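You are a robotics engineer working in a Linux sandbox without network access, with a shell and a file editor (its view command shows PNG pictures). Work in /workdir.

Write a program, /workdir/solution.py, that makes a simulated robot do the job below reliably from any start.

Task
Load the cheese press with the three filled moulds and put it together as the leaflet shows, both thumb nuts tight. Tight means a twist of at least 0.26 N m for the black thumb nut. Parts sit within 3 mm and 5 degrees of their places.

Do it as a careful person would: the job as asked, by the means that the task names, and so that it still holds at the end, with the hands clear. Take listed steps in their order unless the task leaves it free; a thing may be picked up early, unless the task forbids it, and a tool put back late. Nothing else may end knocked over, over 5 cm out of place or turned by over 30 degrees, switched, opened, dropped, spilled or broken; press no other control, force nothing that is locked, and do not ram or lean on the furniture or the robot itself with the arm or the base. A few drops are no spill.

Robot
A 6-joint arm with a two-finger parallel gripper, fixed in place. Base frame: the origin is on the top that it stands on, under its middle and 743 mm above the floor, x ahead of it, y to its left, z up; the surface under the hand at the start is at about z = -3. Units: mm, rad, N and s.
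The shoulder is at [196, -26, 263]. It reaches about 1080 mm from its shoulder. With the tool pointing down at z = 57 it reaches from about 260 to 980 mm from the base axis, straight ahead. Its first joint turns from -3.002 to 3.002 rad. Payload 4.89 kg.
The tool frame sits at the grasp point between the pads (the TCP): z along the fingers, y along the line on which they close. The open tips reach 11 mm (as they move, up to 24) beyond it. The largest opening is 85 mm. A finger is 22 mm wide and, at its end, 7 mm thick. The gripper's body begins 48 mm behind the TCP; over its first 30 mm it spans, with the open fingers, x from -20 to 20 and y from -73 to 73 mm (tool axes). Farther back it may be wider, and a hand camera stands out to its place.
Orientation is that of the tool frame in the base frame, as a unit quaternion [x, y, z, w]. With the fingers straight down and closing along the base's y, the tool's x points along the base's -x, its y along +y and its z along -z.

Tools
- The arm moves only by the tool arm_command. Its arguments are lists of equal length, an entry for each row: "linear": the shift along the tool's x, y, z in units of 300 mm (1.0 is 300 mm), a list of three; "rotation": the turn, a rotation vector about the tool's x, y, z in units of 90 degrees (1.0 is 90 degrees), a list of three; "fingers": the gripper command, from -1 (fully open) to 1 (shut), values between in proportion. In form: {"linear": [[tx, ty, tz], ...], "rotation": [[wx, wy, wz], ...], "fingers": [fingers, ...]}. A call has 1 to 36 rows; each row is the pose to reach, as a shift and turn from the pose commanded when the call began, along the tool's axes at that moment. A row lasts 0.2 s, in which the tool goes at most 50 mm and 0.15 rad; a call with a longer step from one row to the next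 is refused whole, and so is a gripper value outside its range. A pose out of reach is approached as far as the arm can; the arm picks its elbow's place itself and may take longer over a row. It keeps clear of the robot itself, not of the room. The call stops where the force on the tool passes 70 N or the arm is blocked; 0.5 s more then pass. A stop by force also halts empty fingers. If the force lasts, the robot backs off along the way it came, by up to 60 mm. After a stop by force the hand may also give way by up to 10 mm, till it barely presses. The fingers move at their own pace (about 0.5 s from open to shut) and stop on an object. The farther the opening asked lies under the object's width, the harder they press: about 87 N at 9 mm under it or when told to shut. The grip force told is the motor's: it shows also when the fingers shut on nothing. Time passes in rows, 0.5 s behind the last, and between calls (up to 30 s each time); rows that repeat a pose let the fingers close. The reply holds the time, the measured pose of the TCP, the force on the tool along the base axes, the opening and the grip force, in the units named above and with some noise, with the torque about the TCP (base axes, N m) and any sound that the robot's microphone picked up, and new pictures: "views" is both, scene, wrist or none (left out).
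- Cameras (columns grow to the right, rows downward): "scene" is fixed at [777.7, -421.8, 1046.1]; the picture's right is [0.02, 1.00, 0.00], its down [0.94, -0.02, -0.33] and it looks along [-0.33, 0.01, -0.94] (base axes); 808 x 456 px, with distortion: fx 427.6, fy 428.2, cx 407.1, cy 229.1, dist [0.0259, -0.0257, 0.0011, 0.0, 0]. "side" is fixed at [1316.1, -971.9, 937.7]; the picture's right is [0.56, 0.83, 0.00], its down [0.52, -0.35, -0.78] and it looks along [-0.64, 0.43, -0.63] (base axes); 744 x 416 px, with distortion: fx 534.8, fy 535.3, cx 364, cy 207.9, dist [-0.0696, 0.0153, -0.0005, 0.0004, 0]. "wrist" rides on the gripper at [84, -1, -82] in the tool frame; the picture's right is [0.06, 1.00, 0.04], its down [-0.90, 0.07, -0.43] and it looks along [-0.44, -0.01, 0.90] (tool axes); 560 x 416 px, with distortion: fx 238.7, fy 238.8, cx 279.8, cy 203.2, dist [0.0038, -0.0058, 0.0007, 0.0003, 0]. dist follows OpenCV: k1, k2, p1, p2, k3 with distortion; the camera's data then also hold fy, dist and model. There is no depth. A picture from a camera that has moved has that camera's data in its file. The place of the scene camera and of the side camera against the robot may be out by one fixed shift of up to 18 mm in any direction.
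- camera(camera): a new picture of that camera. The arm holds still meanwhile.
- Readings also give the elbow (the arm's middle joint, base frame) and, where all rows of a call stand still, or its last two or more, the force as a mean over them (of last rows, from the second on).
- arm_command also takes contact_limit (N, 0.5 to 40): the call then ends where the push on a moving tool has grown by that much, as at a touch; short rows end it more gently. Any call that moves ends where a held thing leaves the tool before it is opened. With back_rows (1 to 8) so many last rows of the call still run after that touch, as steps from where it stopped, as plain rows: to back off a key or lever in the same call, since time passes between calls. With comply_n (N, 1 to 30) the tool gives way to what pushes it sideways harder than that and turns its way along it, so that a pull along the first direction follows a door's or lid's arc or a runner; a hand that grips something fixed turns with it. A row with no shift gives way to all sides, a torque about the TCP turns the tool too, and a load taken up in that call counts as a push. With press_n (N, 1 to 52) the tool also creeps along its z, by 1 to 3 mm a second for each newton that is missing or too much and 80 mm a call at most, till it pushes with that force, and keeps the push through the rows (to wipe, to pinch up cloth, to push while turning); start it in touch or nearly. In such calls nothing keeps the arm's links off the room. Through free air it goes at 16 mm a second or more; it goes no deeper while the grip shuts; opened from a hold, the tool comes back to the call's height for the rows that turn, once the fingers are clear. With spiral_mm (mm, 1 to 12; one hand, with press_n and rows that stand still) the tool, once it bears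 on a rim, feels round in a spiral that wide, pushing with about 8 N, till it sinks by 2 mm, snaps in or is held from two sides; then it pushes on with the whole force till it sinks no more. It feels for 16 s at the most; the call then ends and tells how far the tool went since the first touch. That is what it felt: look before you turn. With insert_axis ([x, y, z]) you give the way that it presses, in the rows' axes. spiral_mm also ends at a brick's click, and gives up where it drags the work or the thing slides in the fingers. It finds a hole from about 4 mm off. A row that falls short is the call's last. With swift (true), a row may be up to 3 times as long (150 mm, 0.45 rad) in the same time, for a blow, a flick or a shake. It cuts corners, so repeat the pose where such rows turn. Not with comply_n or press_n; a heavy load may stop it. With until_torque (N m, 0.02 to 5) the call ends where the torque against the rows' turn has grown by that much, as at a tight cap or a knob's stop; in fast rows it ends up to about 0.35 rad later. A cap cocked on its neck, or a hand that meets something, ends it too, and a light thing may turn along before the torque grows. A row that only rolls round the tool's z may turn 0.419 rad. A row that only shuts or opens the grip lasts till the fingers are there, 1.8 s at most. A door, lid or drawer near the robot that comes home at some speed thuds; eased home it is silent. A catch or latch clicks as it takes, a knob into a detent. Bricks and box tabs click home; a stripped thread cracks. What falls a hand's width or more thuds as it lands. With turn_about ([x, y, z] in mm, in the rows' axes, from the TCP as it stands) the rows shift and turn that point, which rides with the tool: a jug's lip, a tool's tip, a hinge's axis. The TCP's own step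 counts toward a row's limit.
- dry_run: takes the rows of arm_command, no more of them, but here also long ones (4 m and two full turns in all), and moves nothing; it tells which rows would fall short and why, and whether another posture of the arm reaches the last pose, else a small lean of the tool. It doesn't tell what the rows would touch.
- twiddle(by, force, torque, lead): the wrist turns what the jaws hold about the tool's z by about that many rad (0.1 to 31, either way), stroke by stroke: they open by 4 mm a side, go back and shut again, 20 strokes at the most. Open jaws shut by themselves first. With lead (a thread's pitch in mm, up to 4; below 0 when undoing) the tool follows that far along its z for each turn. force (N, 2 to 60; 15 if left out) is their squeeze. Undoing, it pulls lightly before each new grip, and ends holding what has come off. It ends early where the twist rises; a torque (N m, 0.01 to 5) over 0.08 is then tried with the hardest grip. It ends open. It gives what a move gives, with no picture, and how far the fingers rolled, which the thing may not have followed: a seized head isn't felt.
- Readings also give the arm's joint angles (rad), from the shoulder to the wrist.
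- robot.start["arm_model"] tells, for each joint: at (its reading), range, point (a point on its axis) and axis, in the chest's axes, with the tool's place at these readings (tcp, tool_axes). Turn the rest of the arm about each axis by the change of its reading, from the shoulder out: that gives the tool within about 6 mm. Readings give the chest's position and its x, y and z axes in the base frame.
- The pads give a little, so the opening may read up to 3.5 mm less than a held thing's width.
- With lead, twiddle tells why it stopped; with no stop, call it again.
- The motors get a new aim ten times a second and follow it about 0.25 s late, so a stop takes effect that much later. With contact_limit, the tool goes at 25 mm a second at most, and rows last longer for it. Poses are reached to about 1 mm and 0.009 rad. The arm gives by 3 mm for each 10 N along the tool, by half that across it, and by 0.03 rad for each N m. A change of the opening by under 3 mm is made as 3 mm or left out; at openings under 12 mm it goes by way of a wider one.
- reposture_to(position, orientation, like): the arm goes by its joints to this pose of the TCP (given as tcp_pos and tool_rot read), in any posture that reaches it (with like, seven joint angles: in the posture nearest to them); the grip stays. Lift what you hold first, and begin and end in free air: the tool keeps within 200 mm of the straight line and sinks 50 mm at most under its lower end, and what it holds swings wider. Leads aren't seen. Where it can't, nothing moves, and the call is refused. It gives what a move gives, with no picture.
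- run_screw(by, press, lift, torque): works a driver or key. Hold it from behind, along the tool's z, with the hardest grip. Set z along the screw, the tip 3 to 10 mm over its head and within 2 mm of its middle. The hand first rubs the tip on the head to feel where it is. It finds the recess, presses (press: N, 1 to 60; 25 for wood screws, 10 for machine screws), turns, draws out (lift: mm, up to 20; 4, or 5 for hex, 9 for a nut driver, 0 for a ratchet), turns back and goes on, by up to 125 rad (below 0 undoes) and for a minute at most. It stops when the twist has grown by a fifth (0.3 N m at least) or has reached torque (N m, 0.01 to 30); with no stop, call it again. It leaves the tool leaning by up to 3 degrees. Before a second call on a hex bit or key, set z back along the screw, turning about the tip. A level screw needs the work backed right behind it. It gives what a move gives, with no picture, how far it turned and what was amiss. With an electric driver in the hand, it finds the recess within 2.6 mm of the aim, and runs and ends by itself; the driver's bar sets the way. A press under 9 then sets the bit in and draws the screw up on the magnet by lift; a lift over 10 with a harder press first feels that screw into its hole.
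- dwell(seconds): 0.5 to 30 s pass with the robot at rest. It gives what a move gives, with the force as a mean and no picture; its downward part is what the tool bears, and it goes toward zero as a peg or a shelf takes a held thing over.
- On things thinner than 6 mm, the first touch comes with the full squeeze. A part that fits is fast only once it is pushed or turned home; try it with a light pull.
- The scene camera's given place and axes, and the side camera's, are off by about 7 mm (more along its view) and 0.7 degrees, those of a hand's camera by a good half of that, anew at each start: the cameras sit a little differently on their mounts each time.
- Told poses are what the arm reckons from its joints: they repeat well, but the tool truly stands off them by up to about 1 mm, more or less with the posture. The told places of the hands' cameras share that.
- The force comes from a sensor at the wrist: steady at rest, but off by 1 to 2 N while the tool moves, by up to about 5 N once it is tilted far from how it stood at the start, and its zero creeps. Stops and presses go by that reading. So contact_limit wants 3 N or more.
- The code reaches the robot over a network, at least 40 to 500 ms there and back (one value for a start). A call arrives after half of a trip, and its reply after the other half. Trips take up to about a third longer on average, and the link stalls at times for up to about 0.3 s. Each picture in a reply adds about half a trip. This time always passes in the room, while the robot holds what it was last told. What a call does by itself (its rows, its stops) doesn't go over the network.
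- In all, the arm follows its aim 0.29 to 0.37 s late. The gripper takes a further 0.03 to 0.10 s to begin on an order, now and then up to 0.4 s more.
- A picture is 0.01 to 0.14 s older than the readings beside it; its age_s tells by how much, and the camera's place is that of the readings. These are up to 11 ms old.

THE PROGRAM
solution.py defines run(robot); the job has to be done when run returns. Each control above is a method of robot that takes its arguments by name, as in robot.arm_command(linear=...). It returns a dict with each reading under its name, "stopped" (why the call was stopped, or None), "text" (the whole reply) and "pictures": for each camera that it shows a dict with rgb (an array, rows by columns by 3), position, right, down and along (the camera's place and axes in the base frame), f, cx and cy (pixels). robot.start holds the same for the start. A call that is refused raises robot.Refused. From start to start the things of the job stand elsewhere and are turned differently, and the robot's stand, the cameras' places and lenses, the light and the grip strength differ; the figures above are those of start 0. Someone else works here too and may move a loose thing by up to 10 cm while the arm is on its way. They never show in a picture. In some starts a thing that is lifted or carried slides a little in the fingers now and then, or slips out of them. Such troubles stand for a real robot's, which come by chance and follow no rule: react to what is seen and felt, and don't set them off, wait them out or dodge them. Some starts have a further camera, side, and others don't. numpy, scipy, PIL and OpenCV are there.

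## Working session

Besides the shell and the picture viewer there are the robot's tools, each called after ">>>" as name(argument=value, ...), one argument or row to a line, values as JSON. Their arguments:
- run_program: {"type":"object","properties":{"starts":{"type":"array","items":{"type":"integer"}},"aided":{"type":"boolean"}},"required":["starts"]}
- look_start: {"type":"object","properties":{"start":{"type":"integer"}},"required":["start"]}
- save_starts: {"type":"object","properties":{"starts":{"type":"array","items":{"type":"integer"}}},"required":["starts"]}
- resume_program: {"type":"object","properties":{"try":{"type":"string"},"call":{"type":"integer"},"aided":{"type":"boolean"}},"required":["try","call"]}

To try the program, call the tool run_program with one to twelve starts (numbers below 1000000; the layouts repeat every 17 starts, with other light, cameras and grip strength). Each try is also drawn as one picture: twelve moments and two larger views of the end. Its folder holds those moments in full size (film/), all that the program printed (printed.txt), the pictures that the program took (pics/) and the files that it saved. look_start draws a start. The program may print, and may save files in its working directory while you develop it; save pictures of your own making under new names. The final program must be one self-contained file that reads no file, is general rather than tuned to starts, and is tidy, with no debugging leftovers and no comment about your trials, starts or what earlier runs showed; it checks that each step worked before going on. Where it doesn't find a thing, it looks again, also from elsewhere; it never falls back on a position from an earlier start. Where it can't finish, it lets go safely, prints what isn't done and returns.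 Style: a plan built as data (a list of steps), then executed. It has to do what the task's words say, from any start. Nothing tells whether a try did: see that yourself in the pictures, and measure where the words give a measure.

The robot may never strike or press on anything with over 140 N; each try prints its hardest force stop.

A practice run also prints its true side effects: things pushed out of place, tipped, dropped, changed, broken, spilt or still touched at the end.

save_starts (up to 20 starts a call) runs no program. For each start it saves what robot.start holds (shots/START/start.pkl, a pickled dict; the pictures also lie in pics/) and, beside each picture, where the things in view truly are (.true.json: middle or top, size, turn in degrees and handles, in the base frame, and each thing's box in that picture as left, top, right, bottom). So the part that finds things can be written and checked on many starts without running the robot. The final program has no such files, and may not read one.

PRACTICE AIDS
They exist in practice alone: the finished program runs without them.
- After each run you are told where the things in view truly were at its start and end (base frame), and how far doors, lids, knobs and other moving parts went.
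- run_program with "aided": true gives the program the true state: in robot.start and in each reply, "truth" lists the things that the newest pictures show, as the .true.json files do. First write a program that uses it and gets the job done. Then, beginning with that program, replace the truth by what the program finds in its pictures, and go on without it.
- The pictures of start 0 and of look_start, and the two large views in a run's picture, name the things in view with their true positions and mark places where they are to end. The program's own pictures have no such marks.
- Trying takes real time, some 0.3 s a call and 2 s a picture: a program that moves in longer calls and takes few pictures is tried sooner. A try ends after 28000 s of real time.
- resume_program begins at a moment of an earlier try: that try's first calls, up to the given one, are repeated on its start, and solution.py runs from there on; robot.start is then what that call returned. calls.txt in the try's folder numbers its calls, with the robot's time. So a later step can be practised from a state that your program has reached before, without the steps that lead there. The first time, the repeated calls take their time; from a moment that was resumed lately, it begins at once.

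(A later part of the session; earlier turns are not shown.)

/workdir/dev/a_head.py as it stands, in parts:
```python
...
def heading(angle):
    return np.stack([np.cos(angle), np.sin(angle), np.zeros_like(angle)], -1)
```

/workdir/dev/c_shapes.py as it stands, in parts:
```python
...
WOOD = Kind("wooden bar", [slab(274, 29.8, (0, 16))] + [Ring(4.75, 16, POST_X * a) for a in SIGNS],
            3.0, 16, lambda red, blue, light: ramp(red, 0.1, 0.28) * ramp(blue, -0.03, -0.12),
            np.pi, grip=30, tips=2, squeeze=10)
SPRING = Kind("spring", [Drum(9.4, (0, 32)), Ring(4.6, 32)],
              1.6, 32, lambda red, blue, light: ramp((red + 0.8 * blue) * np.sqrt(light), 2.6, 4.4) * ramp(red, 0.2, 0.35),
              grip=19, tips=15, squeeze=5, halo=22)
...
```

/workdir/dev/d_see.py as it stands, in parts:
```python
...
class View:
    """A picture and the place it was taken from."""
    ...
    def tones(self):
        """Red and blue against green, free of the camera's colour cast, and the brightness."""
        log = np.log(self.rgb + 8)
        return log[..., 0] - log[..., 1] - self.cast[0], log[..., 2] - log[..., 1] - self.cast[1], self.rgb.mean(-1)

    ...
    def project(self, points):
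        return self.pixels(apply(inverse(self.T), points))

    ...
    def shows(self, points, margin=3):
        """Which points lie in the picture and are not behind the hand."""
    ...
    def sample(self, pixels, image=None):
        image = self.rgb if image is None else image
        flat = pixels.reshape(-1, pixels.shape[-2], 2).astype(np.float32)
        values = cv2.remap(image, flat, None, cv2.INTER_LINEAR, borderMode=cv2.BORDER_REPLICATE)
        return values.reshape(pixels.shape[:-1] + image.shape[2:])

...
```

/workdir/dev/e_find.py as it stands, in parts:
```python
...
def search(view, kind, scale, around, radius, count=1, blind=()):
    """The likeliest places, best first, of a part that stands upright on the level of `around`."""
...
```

View /workdir/tmp/o.png

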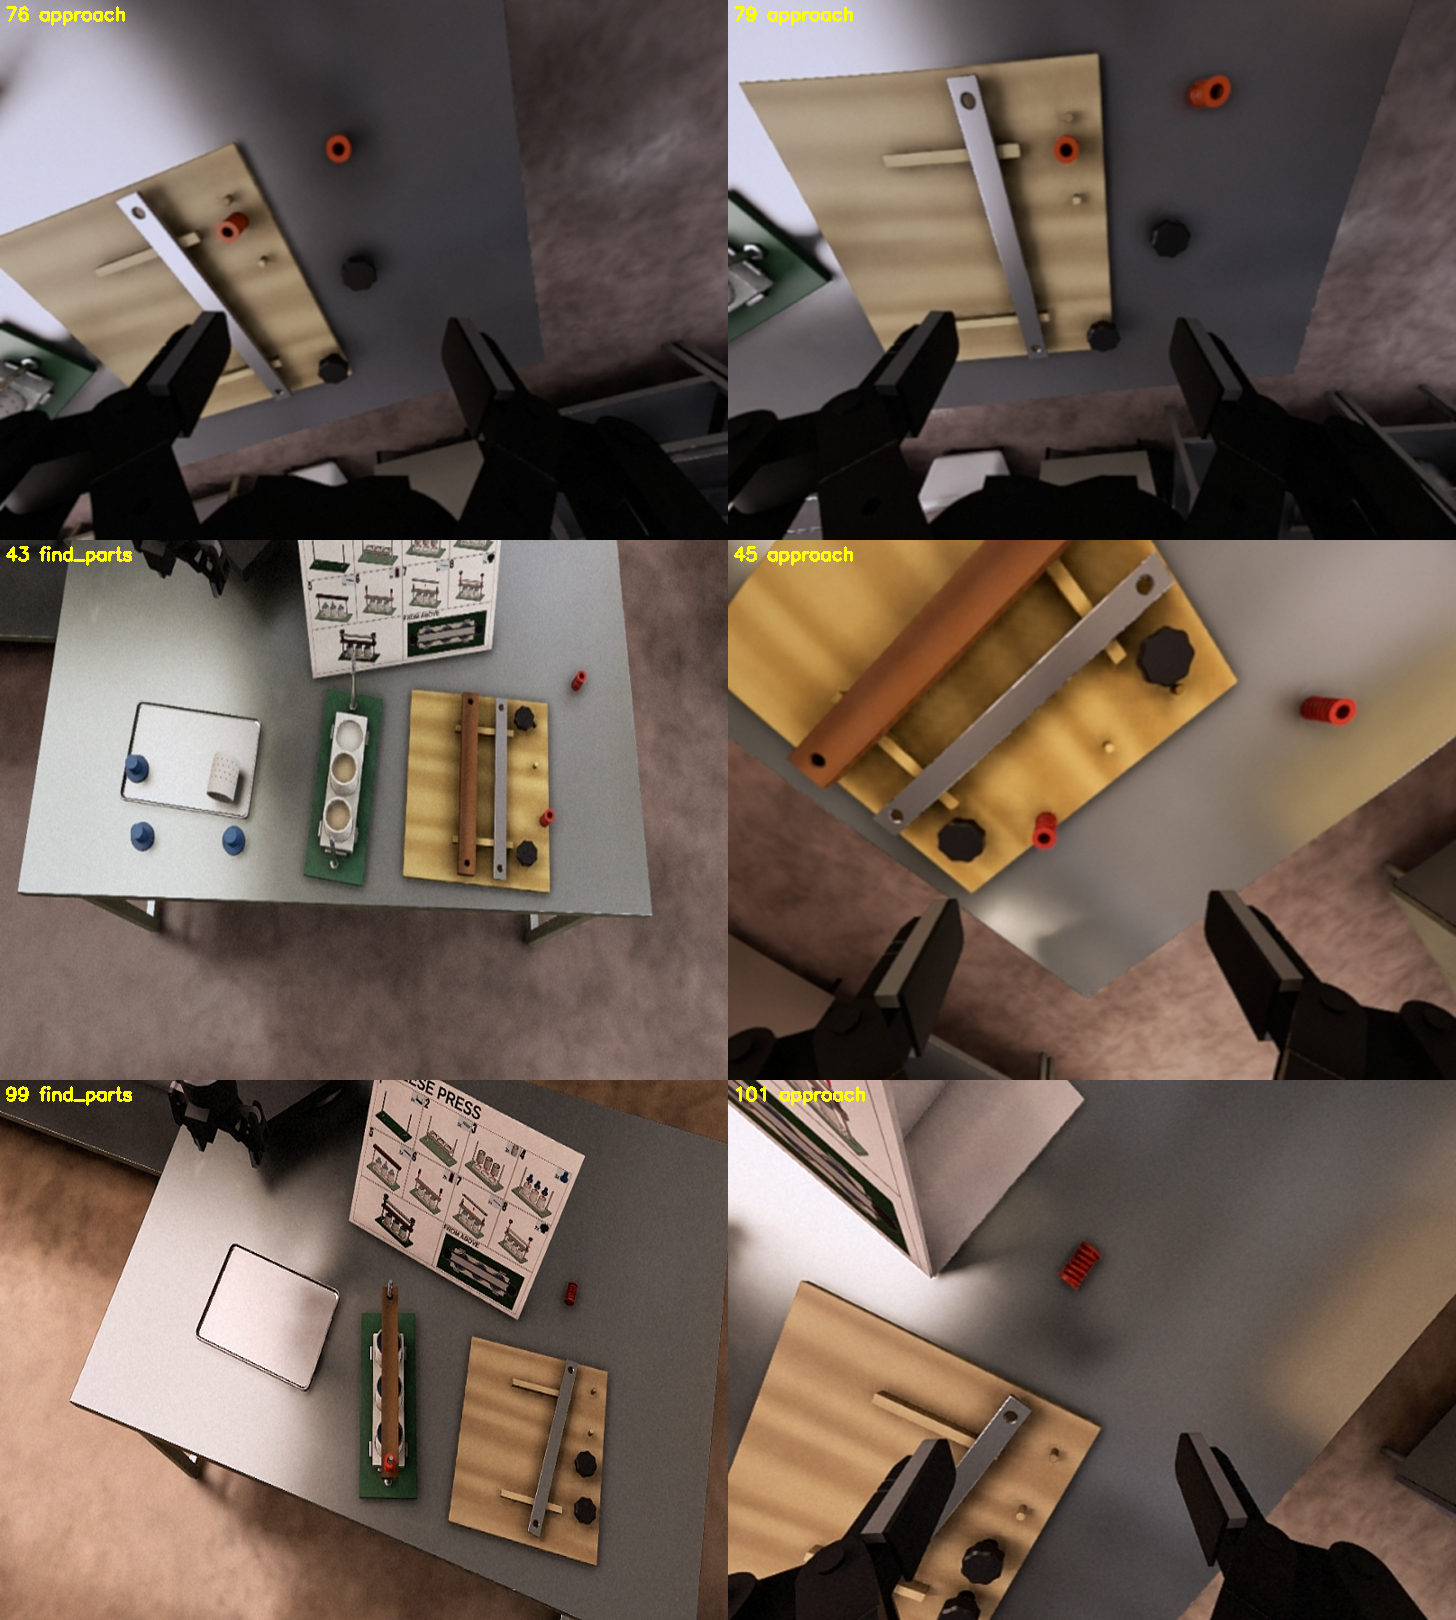

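```bash
cd /workdir && cat > tmp/nuts.py <<'E'
import sys,re
for run in sys.argv[1:]:
    print('=====',run); on=False; row=[]
    def flush():
        global row
        if row: print('    ',' '.join(row)); row=[]
    for l in open(run+'/dbg.txt'):
        if 'STEP level' in l: on=True
        if 'TRUTH' in l and not on: print(l[:230].rstrip())
        if not on: continue
        if 'Traceback' in l: break
        m=re.search(r'\. (\d+) (\{.*\})? ?\[(.*?)\] roll (\S+) F \[(.*?)\] M \[(.*?)\] o (\S+) (\S+)(.*)',l)
        if m:
            F=eval(m[5]); M=eval(m[6])
            if float(m[8])>5: row.append(f"{float(m[4]):.2f}:{M[2]:.2f}"+(f"(F{F[0]:.0f},{F[1]:.0f},{F[2]:.0f})" if max(map(abs,F))>5 else '')+('!' if 'STOP' in m[9] else ''))
            elif row and row[-1]!='|': row.append('|')
        elif 'STEP' in l or 'TRUTH' in l: flush(); print(l[:230].rstrip())
    flush()
E
python3 tmp/nuts.py runs/017_start{0,1,8,15}
```

```text
===== runs/017_start0
[275 481s] TRUTH fit [('nut', 145.0, 109.0), ('nut', 4.0, 25.0), ('base', -3.0, -167.0), ('spring', 105.0, 138.0), ('spring', 105.0, 4.0)] {-122.0: 0.76}
[292 514s] TRUTH run_down [('nut', 142.0, -122.0), ('nut', 4.0, 25.0), ('base', -3.0, -167.0), ('spring', 105.0, 138.0), ('spring', 105.0, 4.0)] {-122.0: 3.4}
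[315 556s] TRUTH fit [('nut', 142.0, -122.0), ('nut', 146.0, -22.0), ('base', -3.0, -167.0), ('spring', 105.0, 138.0), ('spring', 105.0, 4.0)] {-122.0: 3.4, 122.0: 0.76}
[332 589s] TRUTH run_down [('nut', 142.0, -122.0), ('nut', 143.0, 107.0), ('base', -3.0, -167.0), ('spring', 105.0, 138.0), ('spring', 105.0, 4.0)] {-122.0: 3.4, 122.0: 3.4}
[332 589s] === STEP level thumb nut 122.0 real 869
     -2.83:0.03 2.87:0.01 | -2.83:0.00 2.88:0.01 | -2.82:0.02 0.87:-0.50! -2.12:-0.02 | -2.82:0.03 2.88:0.03 | -2.83:0.00 1.16:-0.11!
[362 663s] TRUTH level [('nut', 140.0, 45.0), ('nut', 140.0, 133.0), ('base', -3.0, -167.0), ('spring', 105.0, 138.0), ('spring', 105.0, 4.0)] {-122.0: 4.94, 122.0: 5.33}
[362 663s] === STEP tighten thumb nut -122.0 real 1037
     -2.83:-0.06(F-6,-1,1) -2.81:0.11 -2.77:0.07 -2.57:0.04(F-7,1,2) -2.38:0.12(F-6,3,2) -2.30:0.18 -2.27:0.10(F-6,3,2) -2.23:0.25 -2.21:0.16(F-7,3,3) -2.17:0.22 -2.15:0.20 -2.12:0.26 -2.08:0.25 -2.05:0.27 -2.02:0.24(F-6,2,1) -2.00:0.33 -1.96:0.26 -1.94:0.17(F-7,3,1) -1.91:0.32 -1.88:0.25(F-5,2,2) -1.85:0.39 -1.82:0.35 -1.79:0.43 -1.76:0.44 -1.73:0.42(F-6,2,0) -1.71:0.46 -1.67:0.46 -1.64:0.48 -1.61:0.42 -1.58:0.38 -1.55:0.50 -1.52:0.43(F-5,5,1) -1.49:0.50 -1.46:0.48 -1.44:0.41 -1.40:0.53 -1.38:0.57(F-3,5,1) |
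[406 710s] TRUTH tighten [('nut', 140.0, -38.0), ('nut', 140.0, 132.0), ('base', -3.0, -168.0), ('spring', 105.0, 138.0), ('spring', 105.0, 3.0)] {-122.0: 5.18, 122.0: 5.33}
[406 710s] === STEP tighten thumb nut 122.0 real 1183
     -2.83:0.01 -2.81:0.13 -2.77:0.15 -2.69:0.09 -2.62:0.15 -2.53:0.19(F-2,6,2) -2.50:0.23 -2.47:0.22(F-2,5,4) -2.44:0.10 -2.41:0.18 -2.38:0.22 -2.35:0.10 -2.33:0.24 -2.30:0.24 -2.26:0.15 -2.23:0.25 -2.20:0.04(F-4,6,4) -2.17:0.29 -2.14:0.18 -2.11:-0.03(F-5,6,5) -2.09:0.03(F-5,5,3) -1.89:0.24 -1.85:0.26 -1.83:0.46 -1.80:0.52 -1.77:0.31 -1.74:0.31 -1.71:0.50(F5,-0,0) -1.68:0.56 -1.65:0.54 |
[447 755s] TRUTH tighten [('nut', 140.0, -39.0), ('nut', 140.0, 65.0), ('base', -3.0, -170.0), ('spring', 105.0, 136.0), ('spring', 105.0, 1.0)] {-122.0: 5.18, 122.0: 5.52}
[447 755s] === STEP tighten thumb nut -122.0 real 1298
     -2.83:0.17 -2.81:0.10 -2.77:0.73 -2.75:0.20(F-5,1,3) -2.72:0.70 -2.69:0.10 -2.66:0.47 -2.63:0.63 -2.60:0.73 |
[467 777s] TRUTH tighten [('nut', 140.0, -50.0), ('nut', 140.0, 60.0), ('base', -3.0, -175.0), ('spring', 105.0, 131.0), ('spring', 105.0, -4.0)] {-122.0: 5.21, 122.0: 5.52}
[467 777s] === STEP stand back 0.0 real 1341
[468 783s] === STEP undo 1
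     -2.83:-0.11 -2.85:0.11 -2.88:-0.01 -2.91:-0.44 -2.94:0.10 -2.97:-0.27 -3.00:-0.25(F-7,3,4) -3.03:-0.28 -3.05:0.14 -3.06:-0.02 -3.07:0.45 -3.07:0.16 -3.07:0.08 -3.07:0.16 -3.07:0.16(F-6,-1,-0) -3.07:0.43 -3.07:0.24 -3.07:0.10 -3.07:0.21(F-5,2,8) |
[504 834s] TRUTH undone [('nut', 140.0, -40.0), ('nut', 140.0, 75.0), ('base', -3.0, -166.0), ('spring', 105.0, 140.0), ('spring', 105.0, 6.0)] {-122.0: 5.21, 122.0: 5.52}
[504 834s] === STEP undo -1
===== runs/017_start1
[274 447s] TRUTH fit [('nut', -1.0, -19.0), ('nut', 150.0, -77.0), ('base', -9.0, 149.0), ('spring', 105.0, 31.0), ('spring', 105.0, 73.0)] {-122.0: 0.74}
[291 481s] TRUTH run_down [('nut', -1.0, -19.0), ('nut', 147.0, 76.0), ('base', -9.0, 148.0), ('spring', 105.0, 31.0), ('spring', 105.0, 73.0)] {-122.0: 3.4}
[316 522s] TRUTH fit [('nut', 147.0, 79.0), ('nut', 150.0, -27.0), ('base', -9.0, 149.0), ('spring', 105.0, 31.0), ('spring', 105.0, 74.0)] {-122.0: 3.4, 122.0: 0.75}
[333 556s] TRUTH run_down [('nut', 147.0, 80.0), ('nut', 146.0, 104.0), ('base', -9.0, 150.0), ('spring', 105.0, 32.0), ('spring', 105.0, 74.0)] {-122.0: 3.4, 122.0: 3.4}
[333 556s] === STEP level thumb nut 122.0 real 882
     -2.82:-0.02(F4,5,1) 2.87:0.03(F8,-5,-1) | -2.82:-0.01 2.87:0.02 | -2.82:-0.03 2.88:0.01 | -2.82:-0.01 2.88:0.05 | -2.82:-0.02 -0.48:0.04(F-7,2,-1) | -2.82:-0.02 -1.92:-0.06! | 2.87:0.04 -2.02:-0.04 | -2.82:-0.02 2.87:-0.04 | -2.82:-0.03 2.87:-0.04 | -2.82:-0.01 2.87:0.01 | -2.82:0.01 2.87:-0.02 | -2.82:-0.01 2.22:-0.11!
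[402 730s] TRUTH level [('nut', 142.0, -75.0), ('nut', 142.0, -23.0), ('base', -9.0, 149.0), ('spring', 104.0, 32.0), ('spring', 105.0, 74.0)] {-122.0: 7.83, 122.0: 6.76}
[402 730s] === STEP tighten thumb nut -122.0 real 1244
     -2.83:-0.02 -2.80:0.06 -2.77:0.09 -2.69:0.12 -2.62:0.13 -2.53:0.15 -2.46:0.16 -2.42:0.13 -2.40:0.16 -2.36:0.15 -2.33:0.18 -2.31:0.19 -2.28:0.17 -2.24:0.18 -2.21:0.16 -2.19:0.19 -2.15:0.25 -2.12:0.17 -2.09:0.23 -2.06:0.27 -2.04:0.15 -2.00:0.26 -1.97:0.27 -1.94:0.19 -1.92:0.26 -1.89:0.28 -1.87:0.98(F-6,-2,-1) |
[436 763s] TRUTH tighten [('nut', 142.0, -129.0), ('nut', 142.0, -24.0), ('base', -9.0, 149.0), ('spring', 104.0, 31.0), ('spring', 105.0, 74.0)] {-122.0: 7.98, 122.0: 6.76}
[436 763s] === STEP tighten thumb nut 122.0 real 1325
     -2.82:-0.03 -2.80:0.11 -2.77:0.20 -2.74:0.22 -2.71:0.17 -2.68:0.09 -2.65:0.19 -2.62:0.06 -2.59:0.19 -2.56:0.23 -2.53:0.20 -2.50:0.22 -2.47:0.23 -2.44:0.24 -2.41:0.24 -2.38:0.15 -2.35:0.25 -2.32:0.27 -2.29:0.22 -2.27:0.25(F-8,3,4) -2.24:0.23 -2.20:0.23(F-11,5,4) -2.17:0.29 -2.15:0.23(F-13,7,10) -2.12:0.10(F-14,6,6) -2.09:0.27 -2.06:0.30(F-6,5,5) -2.03:0.39 -2.00:0.40 -1.97:0.10(F-10,6,1) -1.94:0.23(F-11,7,12) -1.90:0.30(F-3,4,7) -1.88:0.21(F-8,5,-1) -1.85:0.11(F-8,6,-1) -1.81:0.01 -1.62:0.34(F-6,7,-1) -1.59:0.42 -1.56:0.39 -1.53:0.52(F-8,8,23) -1.50:0.61(F-2,5,-1) |
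[485 810s] TRUTH tighten [('nut', 142.0, -134.0), ('nut', 142.0, -98.0), ('base', -9.0, 144.0), ('spring', 104.0, 27.0), ('spring', 105.0, 69.0)] {-122.0: 7.98, 122.0: 6.98}
[485 810s] === STEP tighten thumb nut -122.0 real 1477
     -2.82:0.14 -2.82:0.72 -2.81:1.35 |
[501 828s] TRUTH tighten [('nut', 142.0, -134.0), ('nut', 142.0, -98.0), ('base', -9.0, 144.0), ('spring', 104.0, 26.0), ('spring', 105.0, 69.0)] {-122.0: 7.99, 122.0: 6.98}
[501 828s] === STEP stand back 0.0 real 1505
[502 834s] === STEP undo 1
     -2.82:-0.05 -2.83:-0.55 -2.87:-0.35 -2.90:-0.42 -2.93:-0.58 -2.96:-0.43 -2.99:-0.38 -3.02:-0.37 -3.05:-0.46 -3.05:-0.25(F-5,-6,6) -3.05:-0.33(F-1,-8,-0) -3.05:-0.19(F-2,-8,3) -3.05:-0.41(F-4,-7,0) -3.05:-0.17(F-6,-6,5) -3.05:-0.18(F-3,-9,6) -3.05:-0.34(F-1,-10,1) -3.05:-0.26(F-0,-11,3) -3.05:-0.28(F1,-10,2) -3.05:-0.37(F0,-10,-0) |
[532 867s] TRUTH undone [('nut', 142.0, -136.0), ('nut', 142.0, -84.0), ('base', -9.0, 142.0), ('spring', 104.0, 24.0), ('spring', 105.0, 67.0)] {-122.0: 7.99, 122.0: 6.98}
[532 867s] === STEP undo -1
===== runs/017_start8
[324 599s] TRUTH fit [('nut', 146.0, 21.0), ('nut', 4.0, 122.0), ('base', -4.0, -175.0), ('spring', 105.0, -102.0), ('spring', 105.0, 47.0)] {-122.0: 0.75}
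[341 635s] TRUTH run_down [('nut', 143.0, 146.0), ('nut', 4.0, 122.0), ('base', -4.0, -175.0), ('spring', 105.0, -102.0), ('spring', 105.0, 47.0)] {-122.0: 3.4}
[365 677s] TRUTH fit [('nut', 143.0, 147.0), ('nut', 147.0, 72.0), ('base', -4.0, -175.0), ('spring', 105.0, -102.0), ('spring', 105.0, 47.0)] {-122.0: 3.4, 122.0: 0.76}
[382 715s] TRUTH run_down [('nut', 143.0, 147.0), ('nut', 144.0, -158.0), ('base', -4.0, -175.0), ('spring', 105.0, -102.0), ('spring', 105.0, 47.0)] {-122.0: 3.4, 122.0: 3.4}
[382 715s] === STEP level thumb nut 122.0 real 1084
     -2.83:-0.01 2.87:-0.02 | -2.83:-0.02 2.88:-0.02 | -2.82:-0.04 2.87:-0.02 | -2.83:-0.01 1.52:-0.14! -2.57:-0.04 | -2.82:0.01 2.87:0.04 | -2.82:-0.03 2.87:0.02 | -2.82:0.03 1.80:-0.09!
[422 826s] TRUTH level [('nut', 140.0, -50.0), ('nut', 140.0, -71.0), ('base', -4.0, -175.0), ('spring', 104.0, -102.0), ('spring', 105.0, 47.0)] {-122.0: 5.95, 122.0: 6.16}
[422 826s] === STEP tighten thumb nut -122.0 real 1350
     -2.83:-0.04 -2.80:0.12 -2.77:0.13 -2.69:0.16 -2.66:0.17 -2.64:0.12 -2.60:0.09 -2.52:0.20 -2.50:0.17 -2.46:0.17 -2.43:0.17 -2.41:0.16 -2.38:0.11 -2.34:0.17 -2.31:0.19 -2.29:0.19 -2.25:0.16 -2.23:0.20 -2.19:0.21 -2.16:0.22 -2.13:0.24 -2.10:0.24 -2.07:0.25 -2.04:0.23 -2.02:0.26 -1.99:0.23 -1.96:0.30 -1.93:0.26 -1.90:0.31 -1.87:0.35 -1.84:0.28 -1.81:0.34 -1.78:0.34 -1.75:0.38 -1.72:0.42 -1.69:0.43 -1.66:0.43 -1.63:0.41 -1.60:0.48 -1.57:0.41 -1.54:0.39 -1.51:0.47 -1.48:0.44 -1.45:0.49 -1.42:0.54 -1.39:0.57 |
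[475 879s] TRUTH tighten [('nut', 140.0, -127.0), ('nut', 140.0, -71.0), ('base', -4.0, -175.0), ('spring', 104.0, -102.0), ('spring', 105.0, 47.0)] {-122.0: 6.18, 122.0: 6.16}
[475 879s] === STEP tighten thumb nut 122.0 real 1533
     -2.82:-0.01 -2.80:0.08 -2.77:0.10 -2.69:0.11 -2.61:0.11 -2.53:0.13 -2.45:0.13 -2.37:0.15 -2.29:0.18 -2.26:0.15 -2.23:0.17 -2.20:0.16 -2.17:0.14 -2.14:0.15 -2.06:0.15 -1.98:0.16 -1.95:0.16 -1.92:0.16 -1.90:0.16 -1.86:0.20 -1.83:0.17 -1.80:0.16 -1.77:0.18 -1.74:0.18 -1.71:0.16 -1.68:0.16 -1.65:0.21 -1.63:0.17 -1.59:0.18 -1.57:0.16 -1.53:0.20 -1.50:0.19 -1.47:0.21 -1.44:0.25 -1.41:0.21 -1.38:0.20 -1.35:0.18 -1.32:0.16 -1.29:0.21 -1.26:0.24 -1.24:0.20 -1.21:0.22 -1.18:0.22 -1.14:0.25 -1.11:0.23 -1.08:0.26 -1.05:0.21 -1.02:0.16 -0.99:0.27 -0.96:0.19 -0.93:0.27 -0.90:0.21 -0.87:0.28 -0.84:0.27 -0.81:0.21 -0.78:0.24 -0.75:0.15 -0.72:0.29 -0.69:0.30 -0.66:0.15 -0.63:0.31 -0.60:0.16 -0.57:0.24 -0.54:0.31 -0.51:0.32 -0.48:0.32 -0.45:0.28 -0.42:0.29 -0.39:0.21 -0.36:0.34 -0.33:0.34 | -2.82:0.12 -2.81:0.33 -2.78:0.35 -2.74:0.33 -2.72:0.31 -2.68:0.32 -2.66:0.36 -2.63:0.33 -2.60:0.39 -2.57:0.37 -2.54:0.35 -2.51:0.25 -2.48:0.27 -2.45:0.35 -2.42:0.39 -2.39:0.38 -2.36:0.36 -2.33:0.38 -2.30:0.33 -2.27:0.35 -2.24:0.39 -2.21:0.34 -2.17:0.39 -2.15:0.29 -2.12:0.41 -2.09:0.15 -2.06:0.34 -2.02:0.34 -2.00:0.32 -1.98:0.67 -1.96:0.91 |
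[595 1009s] TRUTH tighten [('nut', 140.0, -127.0), ('nut', 140.0, 105.0), ('base', -4.0, -175.0), ('spring', 104.0, -102.0), ('spring', 104.0, 47.0)] {-122.0: 6.18, 122.0: 6.71}
[595 1009s] === STEP tighten thumb nut -122.0 real 1990
     -2.83:-0.06 -2.82:0.58 -2.78:0.55 |
[607 1023s] TRUTH tighten [('nut', 140.0, -127.0), ('nut', 140.0, 105.0), ('base', -4.0, -175.0), ('spring', 104.0, -102.0), ('spring', 104.0, 47.0)] {-122.0: 6.19, 122.0: 6.71}
[607 1023s] === STEP stand back 0.0 real 2011
[608 1029s] === STEP undo 1
     -2.82:0.10 -2.85:-0.28 -2.88:-0.28 -2.90:-0.16(F5,2,-0) -2.93:-0.19(F6,1,-0) -2.96:-0.30 -2.99:-0.17(F6,2,-0) -3.02:-0.36 -3.05:-0.28 -3.05:-0.03 -3.06:-0.32 -3.06:-0.05 -3.06:-0.22(F-8,-5,0) -3.06:-0.07(F-8,-6,-0) -3.07:0.19(F-11,-7,-0) -3.07:0.29(F-12,-6,-1) -3.07:0.28(F-12,-8,-0) -3.07:0.31(F-13,-8,3) -3.08:0.34(F-12,-8,2) |
[636 1062s] TRUTH undone [('nut', 140.0, -124.0), ('nut', 140.0, 121.0), ('base', -4.0, -172.0), ('spring', 104.0, -99.0), ('spring', 104.0, 50.0)] {-122.0: 6.19, 122.0: 6.71}
[636 1062s] === STEP undo -1
===== runs/017_start15
[275 521s] TRUTH fit [('nut', 152.0, -2.0), ('nut', 8.0, -135.0), ('base', 0.0, -167.0), ('spring', 111.0, -37.0), ('spring', 111.0, 69.0)] {-122.0: 0.75}
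[292 560s] TRUTH run_down [('nut', 149.0, 126.0), ('nut', 8.0, -135.0), ('base', 0.0, -167.0), ('spring', 111.0, -37.0), ('spring', 111.0, 69.0)] {-122.0: 3.4}
[314 604s] TRUTH fit [('nut', 149.0, 126.0), ('nut', 153.0, -177.0), ('base', 0.0, -167.0), ('spring', 111.0, -37.0), ('spring', 111.0, 69.0)] {-122.0: 3.4, 122.0: 0.76}
[331 642s] TRUTH run_down [('nut', 149.0, 126.0), ('nut', 150.0, -47.0), ('base', 0.0, -167.0), ('spring', 111.0, -37.0), ('spring', 111.0, 69.0)] {-122.0: 3.4, 122.0: 3.4}
[331 642s] === STEP level thumb nut 122.0 real 983
     -2.83:0.02 2.88:0.02(F5,1,-1) | -2.83:0.02 2.88:0.01 | -2.83:-0.01 -1.16:-0.17! | 2.88:0.00 0.28:-0.01 | -2.83:0.02 2.87:-0.02 | -2.82:0.01 -0.31:-0.11!
[364 731s] TRUTH level [('nut', 148.0, 16.0), ('nut', 148.0, 74.0), ('base', 0.0, -167.0), ('spring', 111.0, -37.0), ('spring', 111.0, 69.0)] {-122.0: 4.71, 122.0: 5.07}
[364 731s] === STEP tighten thumb nut -122.0 real 1186
     -2.83:-0.03 -2.81:0.10 -2.78:0.12 -2.71:0.10 -2.62:0.20 -2.60:0.17 -2.56:0.11 -2.53:0.18 -2.50:0.18 -2.47:0.19 -2.44:0.21 -2.41:0.22 -2.38:0.17 -2.36:0.23 -2.33:0.24 -2.29:0.17 -2.26:0.22 -2.23:0.22 -2.20:0.24 -2.17:0.20 -2.14:0.23 -2.11:0.26 -2.08:0.25 -2.05:0.25 -2.02:0.28 -1.99:0.26 -1.97:0.27 -1.94:0.26 -1.90:0.32 -1.87:0.26 -1.84:0.30 -1.81:0.31 -1.79:0.28 -1.76:0.33 -1.72:0.29 -1.70:0.27 -1.67:0.30 -1.63:0.34 -1.60:0.33 -1.58:0.34 -1.55:0.39 -1.52:0.38 -1.49:0.40 -1.46:0.43 -1.43:0.39 -1.40:0.42 -1.37:0.41 -1.33:0.37 -1.31:0.44 -1.28:0.41 -1.25:0.48 -1.22:0.51 -1.19:0.48 -1.16:0.52 -1.13:0.54 |
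[426 802s] TRUTH tighten [('nut', 147.0, -73.0), ('nut', 148.0, 74.0), ('base', 0.0, -167.0), ('spring', 111.0, -37.0), ('spring', 111.0, 69.0)] {-122.0: 4.98, 122.0: 5.07}
[426 802s] === STEP tighten thumb nut 122.0 real 1427
     -2.82:0.03 -2.81:0.22 -2.77:0.34 -2.75:0.37 -2.71:0.34 -2.69:0.40 -2.66:0.38 -2.63:0.45 -2.60:0.40 -2.57:0.42 -2.54:0.41 -2.51:0.35 -2.48:0.23 -2.44:0.24 -2.41:0.26 -2.38:0.33 -2.36:0.43 -2.33:0.43 -2.30:0.42 -2.27:0.46 -2.24:0.44 -2.21:0.43 -2.18:0.46 -2.15:0.54 -2.12:0.45 -2.09:0.47 -2.06:0.43 -2.03:0.48 -1.99:0.34 -1.97:0.48 -1.94:0.59 -1.91:0.57 |
[467 855s] TRUTH tighten [('nut', 147.0, -73.0), ('nut', 148.0, 42.0), ('base', 0.0, -167.0), ('spring', 111.0, -37.0), ('spring', 111.0, 69.0)] {-122.0: 4.98, 122.0: 5.22}
[467 855s] === STEP tighten thumb nut -122.0 real 1580
     -2.82:0.19 -2.81:0.31 -2.77:0.25 -2.75:0.37 -2.72:0.38 -2.69:0.57 -2.67:0.63 |
[483 876s] TRUTH tighten [('nut', 147.0, -74.0), ('nut', 148.0, 42.0), ('base', 0.0, -167.0), ('spring', 111.0, -37.0), ('spring', 111.0, 69.0)] {-122.0: 5.01, 122.0: 5.22}
[483 876s] === STEP stand back 0.0 real 1624
[484 882s] === STEP undo 1
     -2.83:-0.08 -2.84:-0.36 -2.87:-0.29 -2.91:-0.29 -2.94:-0.42 -2.96:-0.22 -2.99:-0.22 -3.02:-0.35 -3.05:-0.25 -3.06:-0.17 -3.06:-0.11 -3.06:-0.09 -3.06:-0.07 -3.06:-0.06(F-6,-4,0) -3.06:0.00 -3.06:0.10(F-6,-3,0) -3.06:0.04(F-4,-5,0) -3.06:0.02(F-6,-4,-0) -3.06:0.00(F-5,-5,0) |
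[512 920s] TRUTH undone [('nut', 147.0, -72.0), ('nut', 148.0, 56.0), ('base', 0.0, -165.0), ('spring', 111.0, -35.0), ('spring', 111.0, 71.0)] {-122.0: 5.01, 122.0: 5.22}
[512 920s] === STEP undo -1
```

```bash
cd /workdir && python3 -c "
import pickle
L=pickle.load(open('runs/017_start3/log.pkl','rb'))
for t in L[43]['truth']: print(t)
L=pickle.load(open('runs/017_start11/log.pkl','rb'))
for t in L[101]['truth']: print(t)
"; grep -n "left the tool" -B5 runs/015_start4/dbg.txt | cut -c1-180; nproc; free -g
```

```text
{'name': 'cheese press base', 'centre': [524.0, -297.0, 87.0], 'size': [311.0, 118.0, 177.0], 'yaw': -54.0, 'tilt': 0, 'foot_top_z': [-1.0, 175.0]}
{'name': 'filled cheese mould', 'centre': [567.0, -356.0, 50.0], 'size': [54.0, 54.0, 64.0], 'yaw': 28.0, 'tilt': 0, 'foot_top_z': [18.0, 82.0]}
{'name': 'blue follower', 'centre': [205.0, -578.0, 23.0], 'size': [45.0, 45.0, 41.0], 'yaw': 73.0, 'tilt': 0, 'foot_top_z': [2.0, 43.0]}
{'name': 'filled cheese mould', 'centre': [350.0, -465.0, 29.0], 'size': [54.0, 54.0, 64.0], 'yaw': 34.0, 'tilt': 90, 'foot_top_z': [-2.0, 61.0]}
{'name': 'blue follower', 'centre': [295.0, -640.0, 19.0], 'size': [45.0, 45.0, 41.0], 'yaw': -102.0, 'tilt': 0, 'foot_top_z': [-1.0, 39.0]}
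{'name': 'filled cheese mould', 'centre': [524.0, -297.0, 50.0], 'size': [54.0, 54.0, 64.0], 'yaw': 55.0, 'tilt': 0, 'foot_top_z': [18.0, 82.0]}
{'name': 'blue follower', 'centre': [430.0, -517.0, 19.0], 'size': [45.0, 45.0, 41.0], 'yaw': 59.0, 'tilt': 0, 'foot_top_z': [-1.0, 39.0]}
{'name': 'wooden press bar', 'centre': [705.0, -123.0, 26.0], 'size': [295.0, 32.0, 17.0], 'yaw': -50.0, 'tilt': 0, 'foot_top_z': [18.0, 35.0]}
{'name': 'steel top bar', 'centre': [756.0, -81.0, 21.0], 'size': [295.0, 24.0, 6.0], 'yaw': -50.0, 'tilt': 0, 'foot_top_z': [18.0, 24.0]}
{'name': 'white drip block', 'centre': [524.0, -297.0, 19.0], 'size': [219.0, 64.0, 19.0], 'yaw': -54.0, 'tilt': 0, 'foot_top_z': [9.0, 29.0]}
{'name': 'red spring', 'centre': [758.0, 175.0, 16.0], 'size': [20.0, 20.0, 34.0], 'yaw': -145.0, 'tilt': 0, 'foot_top_z': [-1.0, 33.0]}
{'name': 'red spring', 'centre': [856.0, -57.0, 24.0], 'size': [20.0, 20.0, 34.0], 'yaw': 158.0, 'tilt': 0, 'foot_top_z': [7.0, 41.0]}
{'name': 'black thumb nut', 'centre': [718.0, 36.0, 21.0], 'size': [39.0, 39.0, 28.0], 'yaw': -171.0, 'tilt': 0, 'foot_top_z': [7.0, 35.0]}
{'name': 'black thumb nut', 'centre': [862.0, -129.0, 21.0], 'size': [39.0, 39.0, 28.0], 'yaw': -120.0, 'tilt': 0, 'foot_top_z': [7.0, 35.0]}
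{'name': 'steel curd tray', 'centre': [269.0, -489.0, 4.0], 'size': [266.0, 169.0, 12.0], 'yaw': 38.0, 'tilt': 0, 'foot_top_z': [-1.0, 10.0]}
{'name': 'cheese press base', 'centre': [668.0, -179.0, 79.0], 'size': [301.0, 114.0, 171.0], 'yaw': 148.0, 'tilt': 0, 'foot_top_z': [-7.0, 164.0]}
{'name': 'filled cheese mould', 'centre': [728.0, -215.0, 43.0], 'size': [52.0, 52.0, 62.0], 'yaw': -94.0, 'tilt': 0, 'foot_top_z': [12.0, 74.0]}
{'name': 'blue follower', 'centre': [609.0, -142.0, 77.0], 'size': [44.0, 44.0, 39.0], 'yaw': -136.0, 'tilt': 0, 'foot_top_z': [58.0, 97.0]}
{'name': 'filled cheese mould', 'centre': [668.0, -178.0, 43.0], 'size': [52.0, 52.0, 62.0], 'yaw': -88.0, 'tilt': 0, 'foot_top_z': [12.0, 74.0]}
{'name': 'blue follower', 'centre': [668.0, -178.0, 77.0], 'size': [44.0, 44.0, 39.0], 'yaw': -17.0, 'tilt': 0, 'foot_top_z': [58.0, 97.0]}
{'name': 'filled cheese mould', 'centre': [608.0, -142.0, 43.0], 'size': [52.0, 52.0, 62.0], 'yaw': -92.0, 'tilt': 0, 'foot_top_z': [12.0, 74.0]}
{'name': 'blue follower', 'centre': [728.0, -215.0, 77.0], 'size': [44.0, 44.0, 39.0], 'yaw': 1.0, 'tilt': 0, 'foot_top_z': [58.0, 97.0]}
{'name': 'wooden press bar', 'centre': [667.0, -178.0, 105.0], 'size': [285.0, 31.0, 17.0], 'yaw': -32.0, 'tilt': 0, 'foot_top_z': [97.0, 114.0]}
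{'name': 'steel top bar', 'centre': [897.0, 61.0, 15.0], 'size': [285.0, 23.0, 6.0], 'yaw': -53.0, 'tilt': 0, 'foot_top_z': [12.0, 18.0]}
{'name': 'white drip block', 'centre': [668.0, -179.0, 13.0], 'size': [212.0, 62.0, 19.0], 'yaw': -32.0, 'tilt': 0, 'foot_top_z': [4.0, 22.0]}
{'name': 'red spring', 'centre': [715.0, 253.0, 3.0], 'size': [20.0, 20.0, 33.0], 'yaw': -143.0, 'tilt': 90, 'foot_top_z': [-8.0, 14.0]}
{'name': 'red spring', 'centre': [774.0, -246.0, 130.0], 'size': [20.0, 20.0, 33.0], 'yaw': -89.0, 'tilt': 0, 'foot_top_z': [114.0, 147.0]}
{'name': 'black thumb nut', 'centre': [952.0, 92.0, 15.0], 'size': [37.0, 37.0, 27.0], 'yaw': 42.0, 'tilt': 0, 'foot_top_z': [2.0, 29.0]}
{'name': 'black thumb nut', 'centre': [1004.0, 48.0, 15.0], 'size': [37.0, 37.0, 27.0], 'yaw': -64.0, 'tilt': 0, 'foot_top_z': [2.0, 29.0]}
{'name': 'press parts board', 'centre': [872.0, 28.0, 4.0], 'size': [280.0, 301.0, 22.0], 'yaw': 46.0, 'tilt': 0, 'foot_top_z': [-7.0, 15.0]}
{'name': 'cheese press leaflet', 'centre': [470.0, 104.0, 122.0], 'size': [408.0, 187.0, 258.0], 'yaw': 32.0, 'tilt': 0, 'foot_top_z': [-7.0, 251.0]}
259-[179 415s]   shows reach_for wooden bar 0.48
260-[180 417s]    . 2  [538.6, -60.2, 45.3] roll 2.552 F [-0.5, 0.6, 2.9] M [0.06, 0.17, -0.03] o 30.1 59.7  
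261-[182 420s]    . 6  [538.7, -60.8, 110.3] roll 2.55 F [0.7, -0.2, -1.3] M [0.04, 0.09, -0.02] o 30.1 59.7  
262-[182 420s] held wooden bar [ 0.2 -0.  25.2] yaw -0.0 tilt 179.7 sc 0.65 seen d [ 0.12 -0.03 -0.17] r [-0.    0.09 -0.02] sc 0.43
263-[183 420s]   hold False SLIDE d [-1.14 -0.36  1.45] r [-0.    0.37 -0.12] sc 0.65
264:[184 423s]    . 13  [556.4, -190.5, 197.1] roll 2.236 F [0.7, -0.3, -0.5] M [0.05, 0.1, -0.01] o 20.5 0.1 STOP stopped in row 8: the held thing left the tool ['heard: thud']
265:[184 423s] TROUBLE in travel the arm was stopped on its way (stopped in row 8: the held thing left the tool; the commanded pose is now the measured one)
266:[184 423s] TROUBLE in line_up the arm was stopped on its way (stopped in row 8: the held thing left the tool; the commanded pose is now the measured one)
267:[184 423s] TROUBLE in seat the arm was stopped on its way (stopped in row 8: the held thing left the tool; the commanded pose is now the measured one)
--
416-[285 627s]   shows reach_for thumb nut 0.6
417-[286 629s]    . 2  [532.1, 115.3, 36.8] roll -1.072 F [0.5, -0.2, 0.2] M [0.03, 0.06, 0.01] o 36.0 50.2  
418-[288 631s]    . 6  [532.2, 115.4, 101.6] roll -1.073 F [0.3, 0.0, -1.1] M [0.01, 0.03, -0.01] o 36.0 49.7  
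419-[288 631s] held thumb nut [-0.7  0.  35.4] yaw -150.1 tilt 180.0 sc 0.59 seen d [ 0.24 -0.    0.13] r [-0.   -0.02  0.  ] sc 0.37
420-[289 631s]   hold False SLIDE d [-0.82 -0.41  0.9 ] r [-0.01 -0.93  0.01] sc 0.59
421:[290 635s]    . 21  [500.9, -67.0, 195.7] roll -1.496 F [0.1, 0.0, -0.4] M [0.0, 0.01, 0.0] o 29.4 0.1 STOP stopped in row 10: the held thing left the tool ['heard: thud']
422:[290 635s] TROUBLE in travel the arm was stopped on its way (stopped in row 10: the held thing left the tool; the commanded pose is now the measured one)
423:[290 635s] TROUBLE in line_up the arm was stopped on its way (stopped in row 10: the held thing left the tool; the commanded pose is now the measured one)
424:[290 635s] TROUBLE in seat the arm was stopped on its way (stopped in row 10: the held thing left the tool; the commanded pose is now the measured one)
2
               total        used        free      shared  buff/cache   available
Mem:               3           0           3           0           0           3
Swap:              0           0           0
```

```bash
cd /workdir && cat > tmp/sp.py <<'E'
exec(open('dev/load.py').read())
# tones of parts in wrist/scene pictures of the logs
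names={'red spring':SPRING,'wooden press bar':WOOD}
for run in sorted(glob.glob('runs/01[57]_start*')):
    L=pickle.load(open(run+'/log.pkl','rb'))
    acc={}
    for r in L:
        if r['tag'] not in('approach','survey') or not r['truth']: continue
        cam,p=list(r['pictures'].items())[0]
        v=View(p,r['opening']); v.T=r['T']; v.tool=r['tool']; v.cast=r['cast']
        tn=np.dstack(v.tones()).astype(np.float32)
        for t in r['truth']:
            if t['name'] in names:
                c=np.array([*t['centre'][:2],t['foot_top_z'][1]])
                pts=c+7*heading(np.arange(12)*np.pi/6)
                if v.shows(pts).all(): acc.setdefault((cam,t['name'][:4]),[]).append(np.median(v.sample(v.project(pts),tn),0))
        acc[cam,'cast']=[r['cast']]
    print(run[5:],{k[0][0]+k[1]:np.median(a,0).round(2).tolist() for k,a in sorted(acc.items())})
E
python3 tmp/sp.py | sed 's/\(\.[0-9][0-9]\)[0-9]*/\1/g'
```

```text
015_start0 {'scast': [0.01, -0.11], 'sred ': [0.52, -0.11, 96.66], 'swood': [0.34, -0.25, 80.93], 'wcast': [0.08, -0.09], 'wred ': [0.75, -0.20, 91.12], 'wwood': [0.34, -0.31, 74.55]}
015_start1 {'scast': [0.08, -0.05], 'sred ': [0.44, -0.01, 103.13], 'swood': [0.37, -0.49, 71.38], 'wcast': [0.04, -0.1], 'wred ': [1.05, -0.03, 78.16], 'wwood': [0.34, -0.61, 54.02]}
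015_start15 {'scast': [0.05, -0.06], 'sred ': [1.20, -0.18, 53.25], 'swood': [0.33, -0.56, 62.95], 'wcast': [0.09, 0.01], 'wred ': [1.19, -0.20, 75.84], 'wwood': [0.28, -0.52, 65.76]}
015_start4 {'scast': [0.05, -0.05], 'sred ': [0.05, -0.0, 42.91], 'swood': [0.01, 0.0, 114.29], 'wcast': [0.06, 0.02], 'wred ': [1.28, 0.07, 73.95], 'wwood': [0.28, -0.28, 72.01]}
017_start0 {'scast': [0.01, -0.11], 'sred ': [0.52, -0.11, 96.69], 'swood': [0.34, -0.27, 80.81], 'wcast': [0.08, -0.09], 'wred ': [0.74, -0.20, 89.73], 'wwood': [0.33, -0.31, 71.12]}
017_start1 {'scast': [0.09, -0.05], 'sred ': [0.44, -0.01, 103.19], 'swood': [0.37, -0.49, 71.52], 'wcast': [0.04, -0.1], 'wred ': [1.04, -0.03, 75.76], 'wwood': [0.34, -0.61, 55.70]}
017_start11 {'scast': [0.12, -0.08], 'sred ': [1.20, -0.28, 51.22], 'swood': [0.34, -0.41, 63.11], 'wcast': [0.09, -0.05], 'wred ': [1.41, -0.23, 32.68], 'wwood': [0.43, -0.56, 52.63]}
017_start15 {'scast': [0.05, -0.06], 'sred ': [1.23, -0.15, 52.20], 'swood': [0.33, -0.57, 62.40], 'wcast': [0.09, 0.01], 'wred ': [1.17, -0.20, 71.91], 'wwood': [0.28, -0.52, 67.43]}
017_start2 {'scast': [0.02, -0.2], 'sred ': [0.46, -0.12, 54.04], 'swood': [0.37, -0.34, 80.94], 'wcast': [0.04, -0.07], 'wred ': [1.22, -0.03, 62.61], 'wwood': [0.5, -0.37, 65.86]}
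017_start3 {'scast': [0.02, -0.04], 'sred ': [0.75, -0.05, 93.83], 'swood': [0.41, -0.41, 73.5], 'wcast': [0.1, -0.11], 'wred ': [1.12, -0.17, 90.08], 'wwood': [0.43, -0.46, 76.65]}
017_start6 {'scast': [0.07, -0.08], 'sred ': [0.73, -0.46, 65.91], 'swood': [0.34, -0.28, 77.73], 'wcast': [0.05, 0.03], 'wred ': [0.92, -0.70, 66.83], 'wwood': [0.37, -0.31, 47.97]}
017_start8 {'scast': [0.0, -0.15], 'sred ': [0.93, -0.30, 61.40], 'swood': [0.37, -0.28, 63.59], 'wcast': [0.07, -0.1], 'wred ': [1.08, -0.15, 105.33], 'wwood': [0.43, -0.25, 78.25]}
```

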